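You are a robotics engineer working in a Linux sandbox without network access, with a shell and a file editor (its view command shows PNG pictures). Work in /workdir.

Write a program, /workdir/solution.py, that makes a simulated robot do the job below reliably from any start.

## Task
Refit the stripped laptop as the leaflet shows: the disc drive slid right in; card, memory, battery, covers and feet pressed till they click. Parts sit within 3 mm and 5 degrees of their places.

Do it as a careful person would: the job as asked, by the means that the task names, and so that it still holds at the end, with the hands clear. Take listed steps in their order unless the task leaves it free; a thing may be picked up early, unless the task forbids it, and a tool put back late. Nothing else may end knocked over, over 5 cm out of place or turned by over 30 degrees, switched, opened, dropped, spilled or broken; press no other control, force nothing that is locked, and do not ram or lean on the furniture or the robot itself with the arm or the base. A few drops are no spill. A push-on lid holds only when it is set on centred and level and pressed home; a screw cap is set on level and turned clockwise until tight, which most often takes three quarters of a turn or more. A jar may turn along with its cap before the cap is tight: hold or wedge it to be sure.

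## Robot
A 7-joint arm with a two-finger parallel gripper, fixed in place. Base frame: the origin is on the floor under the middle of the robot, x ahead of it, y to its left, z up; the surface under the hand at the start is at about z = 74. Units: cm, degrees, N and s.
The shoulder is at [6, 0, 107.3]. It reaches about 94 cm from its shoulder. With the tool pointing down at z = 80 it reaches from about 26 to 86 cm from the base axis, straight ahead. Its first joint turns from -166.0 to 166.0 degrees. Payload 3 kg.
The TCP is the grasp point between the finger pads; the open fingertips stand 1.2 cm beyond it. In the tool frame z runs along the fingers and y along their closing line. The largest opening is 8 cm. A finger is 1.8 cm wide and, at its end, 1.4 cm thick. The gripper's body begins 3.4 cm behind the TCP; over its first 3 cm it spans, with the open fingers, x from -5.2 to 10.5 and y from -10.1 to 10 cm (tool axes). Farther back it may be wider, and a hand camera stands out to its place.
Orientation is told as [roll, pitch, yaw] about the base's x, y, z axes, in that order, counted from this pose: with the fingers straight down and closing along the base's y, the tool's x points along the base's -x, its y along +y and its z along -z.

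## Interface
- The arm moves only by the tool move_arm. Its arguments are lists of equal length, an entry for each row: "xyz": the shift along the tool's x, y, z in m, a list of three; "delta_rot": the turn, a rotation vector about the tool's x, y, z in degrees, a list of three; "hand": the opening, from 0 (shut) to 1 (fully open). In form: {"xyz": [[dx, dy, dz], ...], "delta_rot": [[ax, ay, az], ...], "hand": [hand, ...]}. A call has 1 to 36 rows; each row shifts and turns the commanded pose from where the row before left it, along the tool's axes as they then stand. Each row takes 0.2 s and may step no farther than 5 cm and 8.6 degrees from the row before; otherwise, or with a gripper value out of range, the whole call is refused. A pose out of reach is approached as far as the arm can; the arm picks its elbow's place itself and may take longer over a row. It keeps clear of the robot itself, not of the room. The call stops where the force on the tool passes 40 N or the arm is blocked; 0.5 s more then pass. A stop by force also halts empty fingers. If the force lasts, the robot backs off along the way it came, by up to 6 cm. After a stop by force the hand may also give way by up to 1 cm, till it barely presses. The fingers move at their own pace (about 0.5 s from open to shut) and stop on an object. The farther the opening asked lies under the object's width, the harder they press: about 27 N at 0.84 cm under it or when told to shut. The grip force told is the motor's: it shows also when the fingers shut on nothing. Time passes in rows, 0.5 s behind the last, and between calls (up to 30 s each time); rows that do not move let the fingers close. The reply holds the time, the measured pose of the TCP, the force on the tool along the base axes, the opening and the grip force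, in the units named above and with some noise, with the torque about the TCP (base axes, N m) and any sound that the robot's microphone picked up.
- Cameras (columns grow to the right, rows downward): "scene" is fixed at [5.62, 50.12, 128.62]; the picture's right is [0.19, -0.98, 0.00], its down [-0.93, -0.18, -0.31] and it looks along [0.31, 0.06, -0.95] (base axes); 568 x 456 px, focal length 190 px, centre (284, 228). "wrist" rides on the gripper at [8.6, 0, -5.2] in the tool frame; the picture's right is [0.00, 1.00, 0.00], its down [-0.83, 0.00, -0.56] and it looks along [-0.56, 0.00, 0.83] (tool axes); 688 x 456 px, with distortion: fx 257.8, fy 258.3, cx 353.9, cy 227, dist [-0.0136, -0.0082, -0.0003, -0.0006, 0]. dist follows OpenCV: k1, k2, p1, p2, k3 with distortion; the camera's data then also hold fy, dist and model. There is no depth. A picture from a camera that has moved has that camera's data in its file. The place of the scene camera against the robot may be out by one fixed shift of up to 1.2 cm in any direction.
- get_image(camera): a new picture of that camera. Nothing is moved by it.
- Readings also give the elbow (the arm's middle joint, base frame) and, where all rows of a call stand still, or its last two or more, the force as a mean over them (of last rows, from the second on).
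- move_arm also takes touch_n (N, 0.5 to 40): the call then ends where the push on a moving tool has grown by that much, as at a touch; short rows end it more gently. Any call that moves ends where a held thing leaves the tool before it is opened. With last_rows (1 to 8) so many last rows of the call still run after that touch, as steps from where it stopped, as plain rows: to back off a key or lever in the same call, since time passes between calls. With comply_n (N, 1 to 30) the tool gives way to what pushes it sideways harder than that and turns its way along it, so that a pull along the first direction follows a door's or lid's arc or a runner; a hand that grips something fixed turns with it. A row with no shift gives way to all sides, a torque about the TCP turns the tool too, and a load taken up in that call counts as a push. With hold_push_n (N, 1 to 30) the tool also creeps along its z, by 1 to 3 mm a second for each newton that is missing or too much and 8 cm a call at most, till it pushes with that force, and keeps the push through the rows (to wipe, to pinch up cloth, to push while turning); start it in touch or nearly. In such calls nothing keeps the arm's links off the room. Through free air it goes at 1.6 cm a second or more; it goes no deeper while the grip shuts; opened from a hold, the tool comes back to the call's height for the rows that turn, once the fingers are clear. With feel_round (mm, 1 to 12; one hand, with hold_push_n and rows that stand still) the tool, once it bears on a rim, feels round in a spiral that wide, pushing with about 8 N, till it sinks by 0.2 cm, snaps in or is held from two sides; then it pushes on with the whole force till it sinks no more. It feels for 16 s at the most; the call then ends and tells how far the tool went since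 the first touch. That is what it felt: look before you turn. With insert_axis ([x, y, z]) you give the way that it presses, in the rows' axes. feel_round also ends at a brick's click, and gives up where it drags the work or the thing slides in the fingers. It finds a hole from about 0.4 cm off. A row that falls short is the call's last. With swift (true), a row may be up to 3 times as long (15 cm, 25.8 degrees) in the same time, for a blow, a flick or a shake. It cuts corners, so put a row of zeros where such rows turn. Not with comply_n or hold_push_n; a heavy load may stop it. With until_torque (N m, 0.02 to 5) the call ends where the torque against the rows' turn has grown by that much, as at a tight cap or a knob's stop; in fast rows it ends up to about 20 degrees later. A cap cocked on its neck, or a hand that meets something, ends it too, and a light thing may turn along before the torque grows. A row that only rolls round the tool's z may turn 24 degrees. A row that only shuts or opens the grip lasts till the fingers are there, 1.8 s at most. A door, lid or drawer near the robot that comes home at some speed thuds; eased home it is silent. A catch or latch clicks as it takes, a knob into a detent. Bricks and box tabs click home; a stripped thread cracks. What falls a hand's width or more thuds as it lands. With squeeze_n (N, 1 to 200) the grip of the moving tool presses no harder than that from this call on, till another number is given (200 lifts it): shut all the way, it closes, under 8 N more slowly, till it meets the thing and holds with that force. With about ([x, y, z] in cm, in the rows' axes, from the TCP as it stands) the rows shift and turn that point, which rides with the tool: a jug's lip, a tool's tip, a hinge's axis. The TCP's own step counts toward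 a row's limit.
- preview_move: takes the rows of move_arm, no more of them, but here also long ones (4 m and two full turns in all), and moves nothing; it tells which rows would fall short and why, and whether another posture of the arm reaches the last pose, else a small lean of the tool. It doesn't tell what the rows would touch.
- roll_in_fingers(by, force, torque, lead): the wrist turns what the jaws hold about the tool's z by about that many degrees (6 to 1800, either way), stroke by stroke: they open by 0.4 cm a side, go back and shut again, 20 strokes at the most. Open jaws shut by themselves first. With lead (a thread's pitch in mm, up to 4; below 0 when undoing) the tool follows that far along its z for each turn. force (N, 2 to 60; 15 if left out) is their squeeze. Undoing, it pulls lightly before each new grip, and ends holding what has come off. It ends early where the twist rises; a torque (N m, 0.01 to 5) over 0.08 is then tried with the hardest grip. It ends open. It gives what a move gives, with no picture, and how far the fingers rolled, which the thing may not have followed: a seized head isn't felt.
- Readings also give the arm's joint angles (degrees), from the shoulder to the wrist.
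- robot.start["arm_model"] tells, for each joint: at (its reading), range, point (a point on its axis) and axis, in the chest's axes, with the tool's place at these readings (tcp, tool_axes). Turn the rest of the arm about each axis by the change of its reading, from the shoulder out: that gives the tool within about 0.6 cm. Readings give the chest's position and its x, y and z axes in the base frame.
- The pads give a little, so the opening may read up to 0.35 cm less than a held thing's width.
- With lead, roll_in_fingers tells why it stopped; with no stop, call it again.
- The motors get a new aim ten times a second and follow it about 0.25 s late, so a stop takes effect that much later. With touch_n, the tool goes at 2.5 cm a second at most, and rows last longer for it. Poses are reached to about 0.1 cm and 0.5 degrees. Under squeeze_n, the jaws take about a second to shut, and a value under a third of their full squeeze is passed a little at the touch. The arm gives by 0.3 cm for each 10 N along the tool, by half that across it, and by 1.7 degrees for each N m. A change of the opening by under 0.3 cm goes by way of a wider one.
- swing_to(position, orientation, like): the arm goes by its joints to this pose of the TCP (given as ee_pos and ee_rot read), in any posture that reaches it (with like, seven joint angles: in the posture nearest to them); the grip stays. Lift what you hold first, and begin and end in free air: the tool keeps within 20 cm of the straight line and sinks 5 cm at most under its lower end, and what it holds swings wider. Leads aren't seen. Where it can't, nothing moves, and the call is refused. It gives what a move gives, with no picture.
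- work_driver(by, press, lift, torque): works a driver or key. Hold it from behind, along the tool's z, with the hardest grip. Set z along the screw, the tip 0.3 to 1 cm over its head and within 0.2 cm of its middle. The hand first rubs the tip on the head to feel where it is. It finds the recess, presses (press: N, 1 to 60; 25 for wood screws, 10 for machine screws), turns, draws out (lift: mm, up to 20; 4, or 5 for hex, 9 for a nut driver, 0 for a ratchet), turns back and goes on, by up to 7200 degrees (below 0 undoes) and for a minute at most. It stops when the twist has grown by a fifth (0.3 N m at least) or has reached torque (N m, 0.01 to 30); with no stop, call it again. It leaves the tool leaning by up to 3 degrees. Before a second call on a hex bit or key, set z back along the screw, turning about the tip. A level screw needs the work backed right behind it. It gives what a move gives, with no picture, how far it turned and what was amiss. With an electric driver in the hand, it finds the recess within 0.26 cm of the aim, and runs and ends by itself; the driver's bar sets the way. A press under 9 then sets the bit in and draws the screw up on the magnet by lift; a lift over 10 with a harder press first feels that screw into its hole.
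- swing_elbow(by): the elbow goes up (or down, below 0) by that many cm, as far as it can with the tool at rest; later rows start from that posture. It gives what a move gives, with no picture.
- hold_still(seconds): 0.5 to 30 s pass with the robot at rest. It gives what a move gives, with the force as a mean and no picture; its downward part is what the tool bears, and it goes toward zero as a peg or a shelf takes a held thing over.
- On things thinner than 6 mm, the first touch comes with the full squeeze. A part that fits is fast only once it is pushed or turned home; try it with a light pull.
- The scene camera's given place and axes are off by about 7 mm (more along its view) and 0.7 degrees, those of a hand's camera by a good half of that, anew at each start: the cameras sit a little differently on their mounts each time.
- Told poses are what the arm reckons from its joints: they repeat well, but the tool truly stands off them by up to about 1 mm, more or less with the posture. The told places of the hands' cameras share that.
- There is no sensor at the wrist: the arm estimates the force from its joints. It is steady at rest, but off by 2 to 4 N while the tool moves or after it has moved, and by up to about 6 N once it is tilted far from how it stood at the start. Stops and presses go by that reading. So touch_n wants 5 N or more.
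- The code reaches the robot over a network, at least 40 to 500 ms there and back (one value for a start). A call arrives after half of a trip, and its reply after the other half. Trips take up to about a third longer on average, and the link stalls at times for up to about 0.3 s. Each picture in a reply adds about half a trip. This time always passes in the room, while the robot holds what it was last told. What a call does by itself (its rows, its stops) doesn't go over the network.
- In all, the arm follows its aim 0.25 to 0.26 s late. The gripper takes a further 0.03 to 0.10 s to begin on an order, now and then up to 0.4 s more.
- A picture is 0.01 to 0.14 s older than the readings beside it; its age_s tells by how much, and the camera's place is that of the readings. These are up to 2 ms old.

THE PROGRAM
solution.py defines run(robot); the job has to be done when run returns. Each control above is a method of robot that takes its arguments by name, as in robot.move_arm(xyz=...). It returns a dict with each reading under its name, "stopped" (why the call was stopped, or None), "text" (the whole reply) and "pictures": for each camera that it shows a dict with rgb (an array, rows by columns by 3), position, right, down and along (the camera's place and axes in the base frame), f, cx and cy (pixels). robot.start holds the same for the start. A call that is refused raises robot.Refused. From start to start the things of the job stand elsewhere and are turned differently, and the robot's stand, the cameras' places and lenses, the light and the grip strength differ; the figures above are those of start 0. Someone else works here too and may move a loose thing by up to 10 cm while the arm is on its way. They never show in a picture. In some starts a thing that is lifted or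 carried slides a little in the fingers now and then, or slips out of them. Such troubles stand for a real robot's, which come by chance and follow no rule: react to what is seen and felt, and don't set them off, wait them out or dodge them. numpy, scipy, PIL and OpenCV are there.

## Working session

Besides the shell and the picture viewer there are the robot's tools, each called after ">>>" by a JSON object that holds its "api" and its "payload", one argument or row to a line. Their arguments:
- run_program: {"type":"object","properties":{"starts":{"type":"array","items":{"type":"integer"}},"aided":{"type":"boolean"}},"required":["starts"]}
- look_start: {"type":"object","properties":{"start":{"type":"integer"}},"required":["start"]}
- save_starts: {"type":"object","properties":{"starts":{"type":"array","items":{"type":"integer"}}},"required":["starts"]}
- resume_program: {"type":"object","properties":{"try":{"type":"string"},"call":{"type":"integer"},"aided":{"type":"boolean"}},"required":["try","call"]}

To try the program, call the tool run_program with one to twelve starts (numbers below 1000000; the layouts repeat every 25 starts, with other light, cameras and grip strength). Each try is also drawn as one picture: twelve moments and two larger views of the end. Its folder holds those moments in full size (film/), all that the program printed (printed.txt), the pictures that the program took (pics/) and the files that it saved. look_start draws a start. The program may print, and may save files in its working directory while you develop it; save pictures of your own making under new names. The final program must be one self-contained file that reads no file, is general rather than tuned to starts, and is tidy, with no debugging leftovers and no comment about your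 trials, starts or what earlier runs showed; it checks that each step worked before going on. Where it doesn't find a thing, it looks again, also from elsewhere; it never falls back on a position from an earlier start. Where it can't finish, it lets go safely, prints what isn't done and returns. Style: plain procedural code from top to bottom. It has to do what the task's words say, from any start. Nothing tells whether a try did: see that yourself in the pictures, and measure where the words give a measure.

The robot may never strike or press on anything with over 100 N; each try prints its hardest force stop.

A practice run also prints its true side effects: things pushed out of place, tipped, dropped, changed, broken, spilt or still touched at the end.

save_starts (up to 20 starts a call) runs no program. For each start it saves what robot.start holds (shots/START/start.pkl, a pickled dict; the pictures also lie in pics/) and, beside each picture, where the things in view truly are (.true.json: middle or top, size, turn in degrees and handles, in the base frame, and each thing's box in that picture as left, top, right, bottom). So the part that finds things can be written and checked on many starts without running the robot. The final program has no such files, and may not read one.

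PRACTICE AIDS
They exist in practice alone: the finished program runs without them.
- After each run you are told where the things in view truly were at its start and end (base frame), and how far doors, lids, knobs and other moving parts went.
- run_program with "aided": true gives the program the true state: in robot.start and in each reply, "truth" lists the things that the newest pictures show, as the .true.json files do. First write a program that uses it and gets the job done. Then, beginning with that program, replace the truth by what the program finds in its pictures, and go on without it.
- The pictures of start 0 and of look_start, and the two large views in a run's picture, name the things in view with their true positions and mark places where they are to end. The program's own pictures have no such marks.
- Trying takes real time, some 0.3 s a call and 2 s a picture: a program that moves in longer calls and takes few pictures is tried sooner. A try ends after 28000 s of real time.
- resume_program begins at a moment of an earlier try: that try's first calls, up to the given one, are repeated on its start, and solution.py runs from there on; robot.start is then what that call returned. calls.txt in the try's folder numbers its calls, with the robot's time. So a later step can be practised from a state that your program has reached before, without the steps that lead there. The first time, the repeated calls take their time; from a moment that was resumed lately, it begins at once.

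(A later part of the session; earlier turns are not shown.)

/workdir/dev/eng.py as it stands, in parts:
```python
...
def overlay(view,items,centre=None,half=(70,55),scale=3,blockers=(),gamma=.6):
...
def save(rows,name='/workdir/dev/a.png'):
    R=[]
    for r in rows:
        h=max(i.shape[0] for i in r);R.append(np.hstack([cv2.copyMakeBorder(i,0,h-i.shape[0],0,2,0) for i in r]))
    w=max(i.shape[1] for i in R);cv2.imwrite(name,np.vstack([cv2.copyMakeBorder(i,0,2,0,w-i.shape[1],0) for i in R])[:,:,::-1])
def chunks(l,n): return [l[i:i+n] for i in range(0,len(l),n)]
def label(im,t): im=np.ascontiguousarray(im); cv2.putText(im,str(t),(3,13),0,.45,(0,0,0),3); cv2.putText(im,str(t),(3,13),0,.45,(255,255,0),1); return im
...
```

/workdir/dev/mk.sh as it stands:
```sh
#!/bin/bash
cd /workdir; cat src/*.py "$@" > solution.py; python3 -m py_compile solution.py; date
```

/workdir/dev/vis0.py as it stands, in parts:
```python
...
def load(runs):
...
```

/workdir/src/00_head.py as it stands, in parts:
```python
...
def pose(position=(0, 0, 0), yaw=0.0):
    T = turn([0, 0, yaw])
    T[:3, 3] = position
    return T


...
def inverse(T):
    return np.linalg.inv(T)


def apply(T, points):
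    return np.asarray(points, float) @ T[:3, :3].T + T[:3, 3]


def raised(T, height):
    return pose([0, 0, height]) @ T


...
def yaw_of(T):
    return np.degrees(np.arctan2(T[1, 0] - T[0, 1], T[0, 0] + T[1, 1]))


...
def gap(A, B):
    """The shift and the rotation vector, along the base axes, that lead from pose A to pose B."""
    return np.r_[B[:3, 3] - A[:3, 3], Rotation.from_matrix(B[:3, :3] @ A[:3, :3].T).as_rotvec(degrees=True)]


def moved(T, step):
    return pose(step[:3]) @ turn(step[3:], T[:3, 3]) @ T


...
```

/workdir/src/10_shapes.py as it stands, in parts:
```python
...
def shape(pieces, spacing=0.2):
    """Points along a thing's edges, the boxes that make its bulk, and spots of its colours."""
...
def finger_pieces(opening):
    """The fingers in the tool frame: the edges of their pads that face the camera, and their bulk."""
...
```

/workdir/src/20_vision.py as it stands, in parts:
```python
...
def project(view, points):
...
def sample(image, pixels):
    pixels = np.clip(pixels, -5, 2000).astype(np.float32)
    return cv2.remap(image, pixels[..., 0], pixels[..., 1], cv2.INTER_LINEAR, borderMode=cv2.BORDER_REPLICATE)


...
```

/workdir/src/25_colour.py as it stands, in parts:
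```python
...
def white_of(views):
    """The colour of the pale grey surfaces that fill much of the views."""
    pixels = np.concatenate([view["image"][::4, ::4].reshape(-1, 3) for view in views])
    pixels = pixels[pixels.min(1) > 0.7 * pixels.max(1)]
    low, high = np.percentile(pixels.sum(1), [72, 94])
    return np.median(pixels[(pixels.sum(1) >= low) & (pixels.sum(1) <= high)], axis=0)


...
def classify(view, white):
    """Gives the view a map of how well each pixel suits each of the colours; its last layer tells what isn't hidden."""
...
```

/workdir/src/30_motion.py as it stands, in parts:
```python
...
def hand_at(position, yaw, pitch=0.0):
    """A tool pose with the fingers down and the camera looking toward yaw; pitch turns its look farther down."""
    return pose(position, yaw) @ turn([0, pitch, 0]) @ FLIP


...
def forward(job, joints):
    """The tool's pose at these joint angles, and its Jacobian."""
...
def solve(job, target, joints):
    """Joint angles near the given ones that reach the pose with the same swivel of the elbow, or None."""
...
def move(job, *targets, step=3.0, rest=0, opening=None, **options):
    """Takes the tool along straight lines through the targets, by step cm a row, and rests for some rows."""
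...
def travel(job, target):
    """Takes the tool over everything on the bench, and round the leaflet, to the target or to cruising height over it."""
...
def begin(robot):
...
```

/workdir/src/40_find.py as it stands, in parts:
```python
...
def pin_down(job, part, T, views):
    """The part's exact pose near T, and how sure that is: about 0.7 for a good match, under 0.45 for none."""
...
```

```bash
cd /workdir && sed -n '/===== 8/,$p' runs/014_start21/log.txt | grep -v "refit\|w 7.99" | awk '/^press/,/-> press/{print;next} /^put_in/,/-> put_in/{if($0~/stopped|laptop|put_in/)print;last=$0;next} /=====|grasp|pin/{print}' | cut -c1-130 | sed 's/  */ /g'
```

```text
===== 8 vented cover call 368
 pin vented cover ([-28.37 5.78 1.33 -0.47 -0.49 4.21],0.92) (v371,v374)
grasp (0, '[ -28.38 5.79 2.86 0.47 0.49 -175.79]', 3.2, 'lift', np.float64(0.0))
put_in vented cover
 laptop [43.46 9.01 74.03] -90.31 s 0.81 (v393) True
 laptop [43.45 9.01 74.02] -90.24 s 0.75 (v396) True
 #401 mo t581 [ 6.68 1.21 4.54 0.6 0.1 -179.96] F [ 0.4 -0.7 -4.3] w 1.32 ('heard', 'snap') ('stopped in row 5', 
-> put_in True
press vented cover
 #412 mo t600 [ 6.62 1.21 7.54 -0.2 0. 89.91] F [-0.5 -1.1 1.1] w 0.0
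 #413 mo t602 [ 6.61 1.21 6.07 -0.2 0. 89.91] F [-0.3 -2.2 2. ] w 0.0
 #414 mo t604 [ 6.61 1.24 5.27 -0.1 0. 89.91] F [-0.8 -2.2 4.9] w 0.0
 #415 mo t605 [ 6.61 1.24 5.27 -0.1 0. 89.91] F [-0.9 -4.6 12.5] w 0.0
 #416 mo t607 [ 6.61 1.25 5.27 -0.1 -0.1 90.01] F [-0.8 -6.4 18. ] w 0.0
 #417 mo t608 [ 6.61 1.25 5.26 -0.1 -0.1 90.01] F [-0.5 -8.9 26.5] w 0.0
 #418 mo t610 [ 6.61 1.26 5.26 -0.1 -0.1 90.01] F [ -0.6 -10.8 31.8] w 0.0
 #419 mo t612 [ 6.59 1.19 7.32 -0.2 -0.1 89.91] F [ 0.7 -0.6 -1.8] w 0.0
-> press False
===== 9 plain cover call 419
 pin plain cover ([30.45 13.32 1.31 0.3 -0.11 -1.57],0.86) (v424,v427)
grasp (0, '[30.66 13.3 2.98 0.3 9.89 -1.54]', 3.2, 'lift', np.float64(0.0))
put_in plain cover
 laptop [43.41 8.91 73.99] -90.57 s 0.87 (v446) True
 laptop [43.37 8.93 74. ] -90.45 s 0.88 (v451) True
 #456 mo t657 [ 6.85 -6.97 4.82 1.09 10.1 0.25] F [0.2 0.6 0.1] w 1.32 ('stopped in row 5', "the force on the tool changed by
-> put_in True
press plain cover
-> press False
===== 10 battery call 465
 pin battery ([-48.91 -7.57 0.25 3.88 -1.01 -66.96],0.88) (v471,v474)
grasp (0, '[-49.08 -7.6 2.67 -3.88 1.01 113.04]', 6.55, 'lift', np.float64(0.0))
put_in battery
 laptop [43.35 8.79 74.03] -90.48 s 0.78 (v493) True
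 laptop [43.34 8.95 74.02] -90.59 s 0.87 (v498) True
 #503 mo t722 [ 0.01 9. 4.49 -1.7 -0.4 -179.71] F [-1. 0.6 -1.7] w 4.7 ('stopped in row 12', "the force on the 
 laptop [43.34 8.92 74. ] -90.70 s 0.87 (v505) True
 #510 mo t730 [ 0.02 9.16 5.19 -1.7 -0.4 -179.6 ] F [ 0.8 -0.6 -2.8] w 4.67 ('stopped in row 7', "the force on the 
 laptop [43.31 8.97 73.99] -90.68 s 0.86 (v512) True
 #517 mo t737 [ -0.03 9. 5.12 -2.4 0. -179.52] F [-1.1 1.8 -3.1] w 4.67 ('stopped in row 8', "the force on the 
 laptop [43.33 8.9 73.98] -90.94 s 0.90 (v519) True
 #524 mo t745 [ 0.07 9.05 5.28 -2. -1.3 -179.89] F [-0.9 0.5 -0.6] w 4.67 ('stopped in row 7', "the force on the 
 laptop [43.31 8.96 73.98] -90.71 s 0.87 (v526) True
 #531 mo t753 [ 0.1 9.11 4.35 -1.6 -3.2 -179.43] F [-1.2 0.4 -4. ] w 4.67 ('stopped in row 13', "the force on the
 laptop [43.32 8.96 73.99] -90.72 s 0.87 (v533) True
 #538 mo t762 [ 0.09 9.04 4.34 -1.1 -3.2 -179.81] F [-1.1 1.8 -5.3] w 4.67 ('stopped in row 14', "the force on the
 #540 mo t767 [ 0.09 9.01 4.59 -1.4 -3.1 -179.61] F [ 1. -0.2 -2.6] w 4.67 ('stopped in row 11', "the force on the
-> put_in True
press battery
 #551 mo t785 [-0. 9.02 7.5 -0.1 -0.1 90.07] F [-0.2 -0.4 -0.7] w 0.0
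 #552 mo t786 [-0. 9. 5.28 -0.1 -0.1 89.97] F [ 0.2 -0.4 0.3] w 0.0
 #553 mo t789 [ 0.03 9.06 4.5 -0.1 -0.1 90.07] F [ 1.7 -1.3 6.1] w 0.0 ('heard', 'snap')
 #554 mo t790 [ 0.03 9.07 4.49 -0.1 -0.1 89.97] F [ 3.5 -2.2 12.5] w 0.0
 #555 mo t792 [ 0.03 9.07 4.49 -0.1 -0.1 89.97] F [ 4. -3.8 17.6] w 0.0
 #556 mo t793 [ 0.03 9.07 4.48 -0.1 -0.1 90.07] F [ 4.5 -5.5 22.3] w 0.0
 #557 mo t795 [ 0.02 9.07 4.48 -0.1 -0.1 90.07] F [ 5.1 -7.9 29.7] w 0.0
 #558 mo t797 [-0.01 9. 6.47 -0.1 -0.1 90.07] F [-0.3 0.1 0. ] w 0.0
-> press False
===== 11 foot call 558
 pin foot ([ 45.97 -10.02 -0.04 -0.5 0.15 134.08],0.70) (v563,v566)
grasp (0, '[ 45.95 -10.03 1.84 -0.15 -0.5 44.08]', 4.2, 'lift', np.float64(0.0))
put_in foot
 laptop [43.37 8.94 74.03] -90.64 s 0.82 (v582) True
 laptop [43.4 8.95 74.02] -90.52 s 0.84 (v587) True
 #592 mo t839 [13.49 8.76 4.77 0.1 2.2 90.12] F [-1.4 1.1 0.2] w 2.32 ('heard', 'snap') ('stopped in row 6', "the force o
 laptop [43.39 8.95 74.02] -90.53 s 0.84 (v594) True
 #598 mo t845 [13.5 8.88 5.19 -0.4 2.6 90.24] F [ 0.9 -0.1 0.9] w 2.32 ('stopped in row 5', "the force on the tool changed
 laptop [43.39 8.95 74.03] -90.47 s 0.84 (v600) True
 #605 mo t852 [13.5 8.75 4.77 -0.3 2.4 90.17] F [0.2 2.4 0.4] w 2.32 ('heard', 'snap') ('stopped in row 6', "the force on t
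 laptop [43.38 8.9 74.02] -90.54 s 0.84 (v607) True
 #612 mo t860 [13.57 8.82 5.2 -0.3 0.7 90.24] F [-0.3 -0.8 1.7] w 2.32 ('stopped in row 5', "the force on the tool changed
 laptop [43.4 8.92 74.03] -90.55 s 0.86 (v614) True
-> put_in True
===== 12 foot call 629
 pin foot ([ 29.24 -19.59 1.48 -0.68 90.03 179.97],0.21) (v633,v636)
 pin foot ([27.92 4.8 0.05 -0.08 0.03 91.7 ],0.66) (v640,v643)
 pin foot ([ 40.04 -5.57 -0.02 -0.02 -0.01 163.39],0.38) (v640,v643)
 pin foot ([ 46.28 -11.82 0.85 90.01 0.02 140.4 ],0.12) (v640,v643)
 pin foot ([ 33.67 -19.02 0.11 -0.13 -0.01 179.95],0.30) (v640,v643)
 pin foot ([ 29.73 -20.46 1.4 -0.26 90.08 175.04],0.37) (v640,v643)
 pin foot ([ 57.78 -0.29 1.38 -0. 90.01 170.07],0.45) (v640,v643)
 pin foot ([ 41.07 -4.39 0.21 0.03 0.03 129.22],0.37) (v640,v643)
 pin foot ([ 36.93 -6.62 0.98 90.02 -0.25 -177.62],0.46) (v640,v643)
 pin foot ([27.91 4.61 0.25 -0.13 0.03 89.96],0.66) (v646,v649)
grasp (0, '[ 27.91 4.61 2.13 0.03 0.13 179.96]', 4.2, 'lift', np.float64(0.0))
put_in foot
```

```bash
cd /workdir && cat > dev/e9.py <<'EOF'
import pickle
np.set_printoptions(suppress=True,linewidth=200,precision=3)
def run(robot):
    job=begin(robot);rng=np.random.default_rng(0);out={};log=[]
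    def rec(k,T): out.setdefault(k,[]).append(gap(T,job['tool']));log.append((k,T,job['aim'],job['tool'],job['reading']['joint angles']))
    for r,yaw in((34,0),(44,80),(58,-60)):
        T0=hand_at([*(job['shoulder'][:2]+[r,3]),82.5],yaw);travel(job,T0)
        for i in range(7):
            def new(): return moved(T0,rng.normal(0,1,6)*[.1,.1,.05,.3,.3,.5])
            T=new();move(job,T);rec('A direct',T)
            T=new();move(job,moved(T,[.5,.5,.5,2,2,3]),T,step=.5);rec('B detour',T)
            move(job,raised(T,-1.5),step=.15);rec('B down slow',raised(T,-1.5))
            T=new();move(job,moved(T,[1,1,1,4,4,6]),T,step=2);rec('C big fast',T)
            e=gap(job['tool'],T);U=moved(T,e);move(job,moved(U,[1,1,1,4,4,6]),U,step=2);rec('C again',T)
            move(job,raised(U,-1.5),step=.5);rec('C down fast',raised(T,-1.5))
            T=new();move(job,moved(T,[.4,.4,1.5,1.5,1.5,2]),moved(T,[0,0,.3,0,0,0]),T,step=.3);rec('D glide',T)
            move(job,rest=5);rec('D rest',T)
    for k,v in out.items(): print(k,'mean',np.mean(v,0),'sd',np.std(v,0))
    pickle.dump(log,open('log.pkl','wb'))
EOF
dev/mk.sh dev/e9.py; python3 - <<'EOF'
exec(open('/workdir/dev/eng.py').read())
job=pickle.load(open('runs/014_start21/job0_38.pkl','rb'));lo,hi=job['limits'];job['limits']=np.array([lo-1.5,hi+1.5])
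for r in (20,23,26,28,30,32):
  for z in (2,5,7.5):
    T=hand_at([*(job['shoulder'][:2]+[r,0]),74+z],0);o=[]
    for sw in(0,25,55,80,100,120):
        for j5,j6 in((-.6*sw,30),(-90,30),(-130,30)):
            q=solve(job,T,np.array([-.9*sw,20,sw,150,j5,j6,0.]))
            if q is not None: o.append((q.round().astype(int).tolist(),round(np.degrees(np.linalg.svd(forward(job,q)[1])[1][-1]),1)));break
    print(r,z,*o[:3])
EOF
```

```text
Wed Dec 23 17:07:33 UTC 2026
20 2 ([-18, 17, 0, 163, -136, 0, 118], np.float64(2.2)) ([-51, 17, 25, 168, -119, 8, 92], np.float64(3.0)) ([-90, 28, 55, 172, -111, 25, 74], np.float64(5.1))
20 5
20 7.5
23 2 ([-20, 17, 0, 163, -115, 0, 95], np.float64(1.7)) ([-49, 18, 25, 166, -107, 8, 82], np.float64(2.7)) ([-86, 29, 55, 169, -105, 25, 71], np.float64(5.0))
23 5
23 7.5
26 2 ([-20, 17, 0, 163, -96, 0, 76], np.float64(1.4)) ([-47, 19, 25, 164, -96, 8, 73], np.float64(2.6)) ([-82, 31, 55, 165, -99, 25, 68], np.float64(5.0))
26 5 ([-43, 7, 25, 173, -63, 3, 44], np.float64(1.3)) ([-77, 13, 55, 170, -77, 11, 54], np.float64(2.3)) ([-97, -15, 120, 170, 80, 13, -56], np.float64(2.7))
26 7.5
28 2 ([0, 14, 0, 173, 0, -7, 0], np.float64(3.3)) ([-45, 19, 25, 162, -88, 8, 67], np.float64(2.6)) ([-80, 32, 55, 163, -95, 26, 66], np.float64(5.1))
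28 5 ([-40, 7, 25, 171, -53, 4, 37], np.float64(1.4)) ([-75, 15, 55, 168, -73, 13, 52], np.float64(2.7)) ([-99, -18, 120, 167, 77, 16, -54], np.float64(3.1))
28 7.5
30 2 ([0, 15, 0, 170, 0, -5, 0], np.float64(3.2)) ([-44, 20, 25, 161, -81, 8, 61], np.float64(2.6)) ([-78, 33, 55, 160, -91, 27, 63], np.float64(5.3))
30 5 ([0, 6, 0, 172, 0, 2, 0], np.float64(1.6)) ([-38, 9, 25, 169, -45, 5, 32], np.float64(1.7)) ([-74, 17, 55, 165, -71, 15, 50], np.float64(3.1))
30 7.5 ([0, -1, 0, 173, 0, 8, 0], np.float64(2.1)) ([-24, -1, 25, 173, 4, 8, -3], np.float64(1.9)) ([-52, -2, 55, 173, 10, 8, -7], np.float64(1.5))
32 2 ([0, 16, 0, 167, 0, -2, 0], np.float64(3.3)) ([-42, 20, 25, 159, -74, 9, 55], np.float64(2.8)) ([-76, 35, 55, 157, -88, 28, 61], np.float64(5.5))
32 5 ([0, 8, 0, 168, 0, 4, 0], np.float64(2.1)) ([-36, 10, 25, 166, -40, 6, 29], np.float64(2.1)) ([-72, 20, 55, 162, -68, 17, 49], np.float64(3.7))
32 7.5 ([0, 1, 0, 170, 0, 9, 0], np.float64(2.4)) ([-26, 1, 25, 170, -3, 9, 2], np.float64(2.2)) ([-58, 2, 55, 169, -10, 10, 7], np.float64(1.4))
```

>>> {"api": "run_program", "payload": {
  "starts": [21],
  "aided": true
}}

```text
start 21: the program ran to its end; ended at 338 s after 172 calls; force stops 0; side effects: none; picture: runs/015_start21/film.png
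truly, at the start (base frame, cm): laptop processor middle [31.2, -14.4, 75.5], turned -89.0 degrees; heat pipe middle [58.7, 40.3, 75.9], turned -90.0 degrees; laptop fan middle [31.3, -22.5, 75.8], turned -90.0 degrees; small solid-state disk middle [40.7, -29.2, 75.7], turned 0.0 degrees; slim disc drive middle [36.5, 37.1, 76.2], turned -90.0 degrees; wireless card middle [31.3, -30.0, 75.5], turned -90.0 degrees; laptop memory stick middle [40.1, -14.6, 75.4], turned -84.0 degrees; laptop memory stick middle [40.6, -21.9, 75.4], turned -99.0 degrees; long battery pack middle [36.1, 58.1, 75.1], turned -157.0 degrees; vented bay cover middle [49.7, 37.2, 75.8], turned -90.0 degrees; plain bay cover middle [56.6, -21.5, 75.8], turned -92.0 degrees; push-in foot middle [33.0, -36.9, 74.8], turned -137.0 degrees; push-in foot middle [47.8, -18.9, 75.1], turned 180.0 degrees; stripped laptop middle [43.5, 9.0, 75.6], turned -90.0 degrees
truly, at the end (base frame, cm): laptop processor middle [31.2, -14.4, 75.5], turned -89.0 degrees; heat pipe middle [58.7, 40.3, 75.9], turned -90.0 degrees; laptop fan middle [31.3, -22.5, 75.8], turned -90.0 degrees; small solid-state disk middle [40.7, -29.2, 75.7], turned 0.0 degrees; slim disc drive middle [36.5, 37.1, 76.2], turned -90.0 degrees; wireless card middle [31.3, -30.0, 75.5], turned -90.0 degrees; laptop memory stick middle [40.1, -14.6, 75.4], turned -84.0 degrees; laptop memory stick middle [40.6, -21.9, 75.4], turned -99.0 degrees; long battery pack middle [36.1, 58.1, 75.1], turned -157.0 degrees; vented bay cover middle [49.7, 37.2, 75.8], turned -90.0 degrees; plain bay cover middle [56.6, -21.5, 75.8], turned -92.0 degrees; push-in foot middle [33.0, -36.9, 74.8], turned -137.0 degrees; push-in foot middle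 [47.8, -18.9, 75.1], turned 180.0 degrees; leaflet middle [79.9, 13.6, 87.3], turned -90.0 degrees; stripped laptop middle [43.5, 9.0, 75.6], turned -90.0 degrees
A direct mean [ 0.003 -0.017  0.023  0.064 -0.014  0.029] sd [0.072 0.055 0.07  0.167 0.141 0.157]
B detour mean [-0.002  0.003  0.031  0.099 -0.075  0.076] sd [0.066 0.056 0.068 0.132 0.122 0.142]
B down slow mean [ 0.025 -0.006  0.019  0.065 -0.036  0.128] sd [0.057 0.041 0.083 0.132 0.11  0.162]
C big fast mean [ 0.024  0.003  0.039  0.012 -0.017  0.075] sd [0.065 0.05  0.079 0.115 0.138 0.098]
C again mean [-0.026 -0.008 -0.004  0.037 -0.034 -0.064] sd [0.035 0.039 0.039 0.179 0.145 0.164]
C down fast mean [-0.014 -0.009 -0.014  0.05   0.02   0.003] sd [0.036 0.031 0.052 0.159 0.141 0.178]
D glide mean [ 0.01  -0.026  0.015  0.118 -0.01   0.078] sd [0.078 0.039 0.08  0.159 0.097 0.115]
D rest mean [ 0.008 -0.026  0.02   0.121 -0.002  0.088] sd [0.08  0.039 0.075 0.158 0.102 0.124]
```

```bash
cd /workdir && python3 - <<'EOF'
exec(open('/workdir/dev/eng.py').read())
job=pickle.load(open('runs/014_start21/job0_38.pkl','rb'));log=pickle.load(open('runs/015_start21/log.pkl','rb'))
for k,T,aim,tool,q in log[56:56+26]:
    q=np.array(q);J=forward(job,q)[1].copy();J[3:]*=3;J[:,2]=0
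    print('%-12s'%k,q,'e',gap(aim,tool),'dq',np.linalg.lstsq(J,gap(aim,tool),rcond=None)[0])
for s in range(3):
  for kk in dict.fromkeys(l[0] for l in log):
    E=np.array([gap(a,t) for k,T,a,t,q in log[56*s:56*s+56] if k==kk]);print(s,'%-12s'%kk,E.mean(0),E.std(0))
EOF
```

```text
A direct     [  4.4  12.   -0.4 148.1   0.3  19.8 -76.2] e [-0.02 -0.03 -0.04 -0.03 -0.37 -0.29] dq [-0.04 -0.    0.    0.28 -0.16 -0.65  0.4 ]
B detour     [  3.7  11.9   0.2 148.7   1.5  18.7 -77.2] e [-0.01  0.06  0.01  0.28 -0.13 -0.18] dq [ 0.11 -0.05 -0.    0.11  0.83 -0.21 -0.5 ]
B down slow  [  3.6  14.6   0.4 148.3   1.6  16.4 -77.3] e [ 0.02  0.07 -0.01  0.28 -0.13 -0.18] dq [ 0.14  0.02 -0.    0.04  0.95 -0.22 -0.58]
C big fast   [  3.2  11.7   0.6 148.6  -0.7  19.5 -75.9] e [ 0.01  0.05  0.02 -0.07 -0.05  0.04] dq [ 0.06 -0.02  0.    0.01 -0.23 -0.02  0.24]
C again      [  2.7  11.8   1.  148.6  -0.4  19.5 -76. ] e [-0.05  0.04 -0.04  0.07 -0.03 -0.12] dq [ 0.06  0.02 -0.    0.1   0.19 -0.16 -0.  ]
C down fast  [  2.6  14.6   0.9 148.   -0.6  17.4 -76.1] e [ 0.06  0.01 -0.06  0.09  0.07 -0.12] dq [ 0.02  0.18  0.   -0.17  0.29  0.05 -0.14]
D glide      [  2.9  11.8   1.1 148.8  -1.3  18.8 -74.2] e [ 0.02  0.   -0.06  0.03 -0.01 -0.05] dq [ 0.    0.12  0.   -0.04  0.09 -0.09 -0.04]
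D rest       [  2.9  11.8   1.1 148.8  -1.3  18.8 -74.2] e [ 0.03  0.   -0.05  0.03 -0.01 -0.05] dq [ 0.    0.11  0.   -0.06  0.09 -0.07 -0.04]
A direct     [  1.8  12.    2.  148.4   0.4  19.1 -76.5] e [ 0.04  0.02 -0.03  0.13 -0.13  0.09] dq [ 0.03  0.08 -0.    0.    0.35 -0.22 -0.4 ]
B detour     [  2.4  11.8   1.5 148.8  -1.2  19.  -75.1] e [-0.04  0.05 -0.01  0.12  0.09 -0.26] dq [ 0.08 -0.02 -0.    0.02  0.37  0.08 -0.  ]
B down slow  [  2.4  14.7   1.3 148.2  -1.5  16.8 -75. ] e [ 0.03  0.   -0.1   0.12  0.09 -0.26] dq [ 0.02  0.21  0.   -0.13  0.4  -0.   -0.1 ]
C big fast   [  1.5  11.9   2.1 148.4  -2.6  19.4 -74.8] e [ 0.02  0.06  0.   -0.07 -0.19  0.11] dq [ 0.06  0.    0.    0.07 -0.28 -0.25  0.21]
C again      [  0.8  12.    2.7 148.2  -1.9  19.8 -75.4] e [ 0.03  0.01 -0.04  0.22 -0.03  0.02] dq [ 0.02  0.09 -0.   -0.03  0.61 -0.1  -0.58]
C down fast  [  0.9  14.5   2.5 147.8  -2.3  17.8 -75.2] e [ 0.04 -0.    0.02  0.22 -0.03  0.02] dq [ 0.02 -0.01  0.   -0.03  0.7  -0.01 -0.67]
D glide      [  0.2  12.1   3.6 148.2  -1.1  19.8 -75.6] e [ 0.08 -0.02 -0.04  0.24  0.09  0.02] dq [-0.02  0.16  0.   -0.19  0.69  0.1  -0.69]
D rest       [  0.2  12.1   3.6 148.2  -1.1  19.8 -75.6] e [ 0.08 -0.02 -0.02  0.24  0.09  0.02] dq [-0.02  0.13  0.   -0.19  0.7   0.13 -0.69]
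A direct     [ -0.6  12.    4.  148.2   0.4  19.9 -76.1] e [ 0.06 -0.04 -0.02  0.02  0.15  0.01] dq [-0.06  0.11 -0.   -0.21  0.06  0.25 -0.13]
B detour     [ -0.4  12.    4.  148.1  -0.5  20.2 -76. ] e [ 0.09  0.02 -0.    0.25 -0.01  0.08] dq [ 0.04  0.11  0.   -0.16  0.71  0.02 -0.71]
B down slow  [ -0.3  14.7   3.7 147.8  -1.   17.9 -75.8] e [ 0.06 -0.02 -0.03  0.25 -0.01  0.18] dq [ 0.    0.12 -0.   -0.11  0.79 -0.04 -0.93]
C big fast   [ -0.4  12.    3.7 148.1  -3.5  20.3 -74.4] e [ 0.08  0.01  0.   -0.02 -0.08  0.2 ] dq [ 0.    0.07  0.   -0.09 -0.09 -0.05 -0.12]
C again      [ -0.5  11.9   3.8 148.3  -3.5  20.3 -74. ] e [ 0.    0.02 -0.03 -0.02 -0.06 -0.09] dq [ 0.02  0.05 -0.    0.02 -0.09 -0.13  0.2 ]
C down fast  [ -0.3  14.7   3.5 147.8  -4.1  18.  -73.5] e [ 0.05  0.02 -0.08 -0.    0.04 -0.09] dq [ 0.02  0.2  -0.   -0.15 -0.04 -0.02  0.14]
D glide      [ -0.9  11.9   4.  149.2  -3.7  17.9 -73.1] e [ 0.03 -0.06 -0.04 -0.01 -0.13  0.17] dq [-0.1   0.08 -0.    0.03 -0.09 -0.25 -0.18]
D rest       [ -0.9  11.9   4.  149.2  -3.7  18.  -73.1] e [ 0.03 -0.04 -0.04  0.09 -0.15  0.17] dq [-0.06  0.08  0.    0.05  0.21 -0.29 -0.43]
A direct     [ -1.1  12.2   4.5 147.7  -3.1  20.8 -73.9] e [ 0.    0.03 -0.1  -0.05  0.11 -0.  ] dq [ 0.04  0.2   0.   -0.1  -0.15  0.03  0.17]
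B detour     [ -0.9  12.    4.6 148.3  -3.3  19.8 -73.3] e [-0.   -0.02 -0.01  0.17 -0.03  0.02] dq [-0.01  0.01 -0.    0.03  0.48 -0.09 -0.48]
0 A direct     [ 0.02 -0.05  0.07  0.17 -0.02  0.02] [0.05 0.06 0.04 0.17 0.1  0.12]
0 B detour     [ 0.01 -0.04  0.06  0.03 -0.05  0.07] [0.04 0.06 0.04 0.07 0.08 0.13]
0 B down slow  [ 0.03 -0.03  0.04  0.03 -0.03  0.11] [0.04 0.05 0.05 0.07 0.04 0.13]
0 C big fast   [ 0.03 -0.04  0.07  0.03  0.08  0.01] [0.05 0.06 0.07 0.12 0.16 0.07]
0 C again      [ 0.   -0.02  0.05 -0.03 -0.05  0.05] [0.03 0.06 0.06 0.16 0.13 0.1 ]
0 C down fast  [ 0.02 -0.03  0.06  0.02  0.01  0.1 ] [0.04 0.05 0.04 0.13 0.14 0.11]
0 D glide      [ 0.02 -0.05  0.06  0.22 -0.02  0.08] [0.02 0.04 0.03 0.12 0.07 0.09]
0 D rest       [ 0.01 -0.05  0.06  0.22 -0.02  0.09] [0.03 0.04 0.04 0.12 0.07 0.1 ]
1 A direct     [ 0.05 -0.02 -0.05  0.02 -0.02  0.09] [0.05 0.03 0.03 0.12 0.21 0.2 ]
1 B detour     [ 0.02  0.02 -0.04  0.21 -0.12  0.01] [0.05 0.04 0.05 0.05 0.15 0.16]
1 B down slow  [ 0.06 -0.01 -0.07  0.14 -0.05  0.07] [0.04 0.03 0.05 0.15 0.15 0.21]
1 C big fast   [ 0.07  0.02 -0.04  0.01 -0.06  0.12] [0.04 0.02 0.05 0.1  0.11 0.1 ]
1 C again      [ 0.03 -0.01 -0.05  0.15 -0.    0.01] [0.04 0.04 0.03 0.13 0.1  0.1 ]
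1 C down fast  [ 0.07 -0.02 -0.06  0.14  0.07  0.08] [0.03 0.03 0.06 0.1  0.12 0.16]
1 D glide      [ 0.08 -0.04 -0.08  0.14  0.06  0.13] [0.04 0.03 0.05 0.14 0.11 0.11]
1 D rest       [ 0.08 -0.03 -0.07  0.16  0.07  0.13] [0.04 0.02 0.05 0.13 0.13 0.11]
2 A direct     [-0.05  0.01  0.05  0.   -0.   -0.02] [0.08 0.06 0.06 0.16 0.08 0.12]
2 B detour     [-0.04  0.04  0.07  0.05 -0.05  0.15] [0.08 0.03 0.03 0.15 0.11 0.09]
2 B down slow  [-0.02  0.02  0.09  0.02 -0.03  0.2 ] [0.06 0.02 0.04 0.13 0.11 0.1 ]
2 C big fast   [-0.03  0.03  0.09 -0.01 -0.07  0.1 ] [0.06 0.02 0.04 0.12 0.08 0.08]
2 C again      [-0.04  0.02  0.1   0.03 -0.1  -0.02] [0.07 0.04 0.04 0.13 0.1  0.17]
2 C down fast  [-0.06  0.03  0.08  0.03 -0.07  0.05] [0.08 0.02 0.03 0.1  0.08 0.14]
2 D glide      [-0.07  0.01  0.07 -0.01 -0.08  0.02] [0.08 0.03 0.03 0.13 0.04 0.12]
2 D rest       [-0.07  0.    0.07 -0.02 -0.07  0.04] [0.08 0.03 0.04 0.12 0.03 0.14]
```

```bash
cd /workdir && cat >> dev/eng.py <<'EOF'
def load(run,n):
    d=pickle.load(open(glob.glob(f'/workdir/runs/{run}*/v{n}.pkl')[0],'rb'));v=d['view'];job=d['job']
    v['image']=cv2.GaussianBlur(cv2.imdecode(d['rgb'],1).astype(np.float32),(0,0),.6);v['blockers']=[(shape(finger_pieces(d['width']),.1),v['tool'])]
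    v['job']=job;v['truth']=d['truth'];job['reading']={'gripper_width':d['width']}
    return classify(v,job['white'] if job['white'] is not None else white_of([v]))
def rel(job,T):
    R=inverse(job['laptop'])@T;return np.r_[R[:3,3],gap(np.eye(4),pose(yaw=-yaw_of(R))@R)[3:5],yaw_of(R)]
EOF
cat > dev/sv.py <<'EOF'
exec(open('/workdir/dev/eng.py').read())
sc=float(os.environ.get('S',1))
save(chunks([label(overlay(load(sys.argv[1],n),[],scale=sc),n) for n in sys.argv[2:]],int(2/sc)))
EOF
grep -A14 "inspect plain\|inspect battery" runs/014_start21/log.txt | grep "laptop\|refit"; grep "#69 " runs/014_start21/log.txt; python3 dev/sv.py 014 462 465 546 549 296 563
```

```text
  laptop [43.35  8.96 74.  ] -90.42 s 0.71 (v462,v465) True
  -> refit ([ 6.62 -7.01  2.92  1.53  0.3  -0.21],0.44)
  -> refit ([ 6.71 -6.96  3.41  0.68  0.18 -0.08],0.63)
  -> refit ([ 6.61 -7.02  3.18  5.49  0.   -0.16],0.57)
  -> refit ([ 6.52 -7.02  3.15  0.09 -1.67  0.38],0.48)
  -> refit ([ 6.73 -7.    3.15  0.24  2.41 -0.08],0.45)
  -> refit ([ 6.63 -7.    3.18 -0.29 -1.02  0.24],0.46)
  laptop [43.33  8.92 74.03] -90.57 s 0.69 (v546,v549) True
  -> refit ([ 0.06  9.11  1.3   0.71  0.06 -0.2 ],0.17)
  -> refit ([-0.08  8.99  2.    0.76 -0.96  0.06],0.43)
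  -> refit ([-0.03  9.02  1.61  4.4   0.27  0.15],0.30)
  -> refit ([-0.01  8.97  1.72 -4.14  1.69  0.47],0.33)
  -> refit ([-0.03  9.07  1.61  1.11  0.6   0.15],0.21)
  -> refit ([-0.01  9.06  1.65  0.47 -3.11 -0.38],0.30)
  #69 mo t118 [1.03 1.19 3.53 0.1  8.5  0.39] F [-0.2 -0.   1.5] w 3.38 ('stopped in row 12', "the force on the tool changed by as much as was asked; the commanded pose now lies on the row's line, as far a")
```

View /workdir/dev/a.png

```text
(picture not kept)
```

```bash
cd /workdir && cat > /tmp/b.py <<'EOF'
exec(open('/workdir/dev/eng.py').read())
rows=[]
def rect(v,T,z,x0,x1,y0,y1,k=64):
    x,y=np.meshgrid(np.arange(x0,x1,1/k),np.arange(y1,y0,-1/k));P=apply(T,np.stack([x,y,0*x+z],-1))
    im=(255*(sample(v['image'],project(v,P))/255)**.55).astype(np.uint8)
    for gx in range(int(np.ceil(x0)),int(x1)+1): cv2.putText(im,str(gx),(int((gx-x0)*k),12),0,.35,(255,255,0));im[::6,int((gx-x0)*k)]=(255,0,0)
    for gy in range(int(np.ceil(y0)),int(y1)+1): cv2.putText(im,str(gy),(0,int((y1-gy)*k)),0,.35,(255,255,0));im[int((y1-gy)*k),::6]=(255,0,0)
    return im
for i,ns,zs,h in((9,(424,427),(.21,1.05),1.2),(10,(471,474),(1.85,),2.6)):
    V=[load('014',n) for n in ns];job=V[1]['job'];p=job['parts'][i];T,s=pin_down(job,p,p['pose'],V);print(rel(job,T),s)
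    for z in zs:
        for v in V: rows.append([rect(v,T,z,-10.5,10.5,-h,h)])
save(rows)
EOF
python3 /tmp/b.py
```

```text
[30.45 13.32  1.31  0.3  -0.11 -1.57] 0.8631355851094105
[-48.91  -7.57   0.25   3.88  -1.01 -66.96] 0.8813930570824919
```

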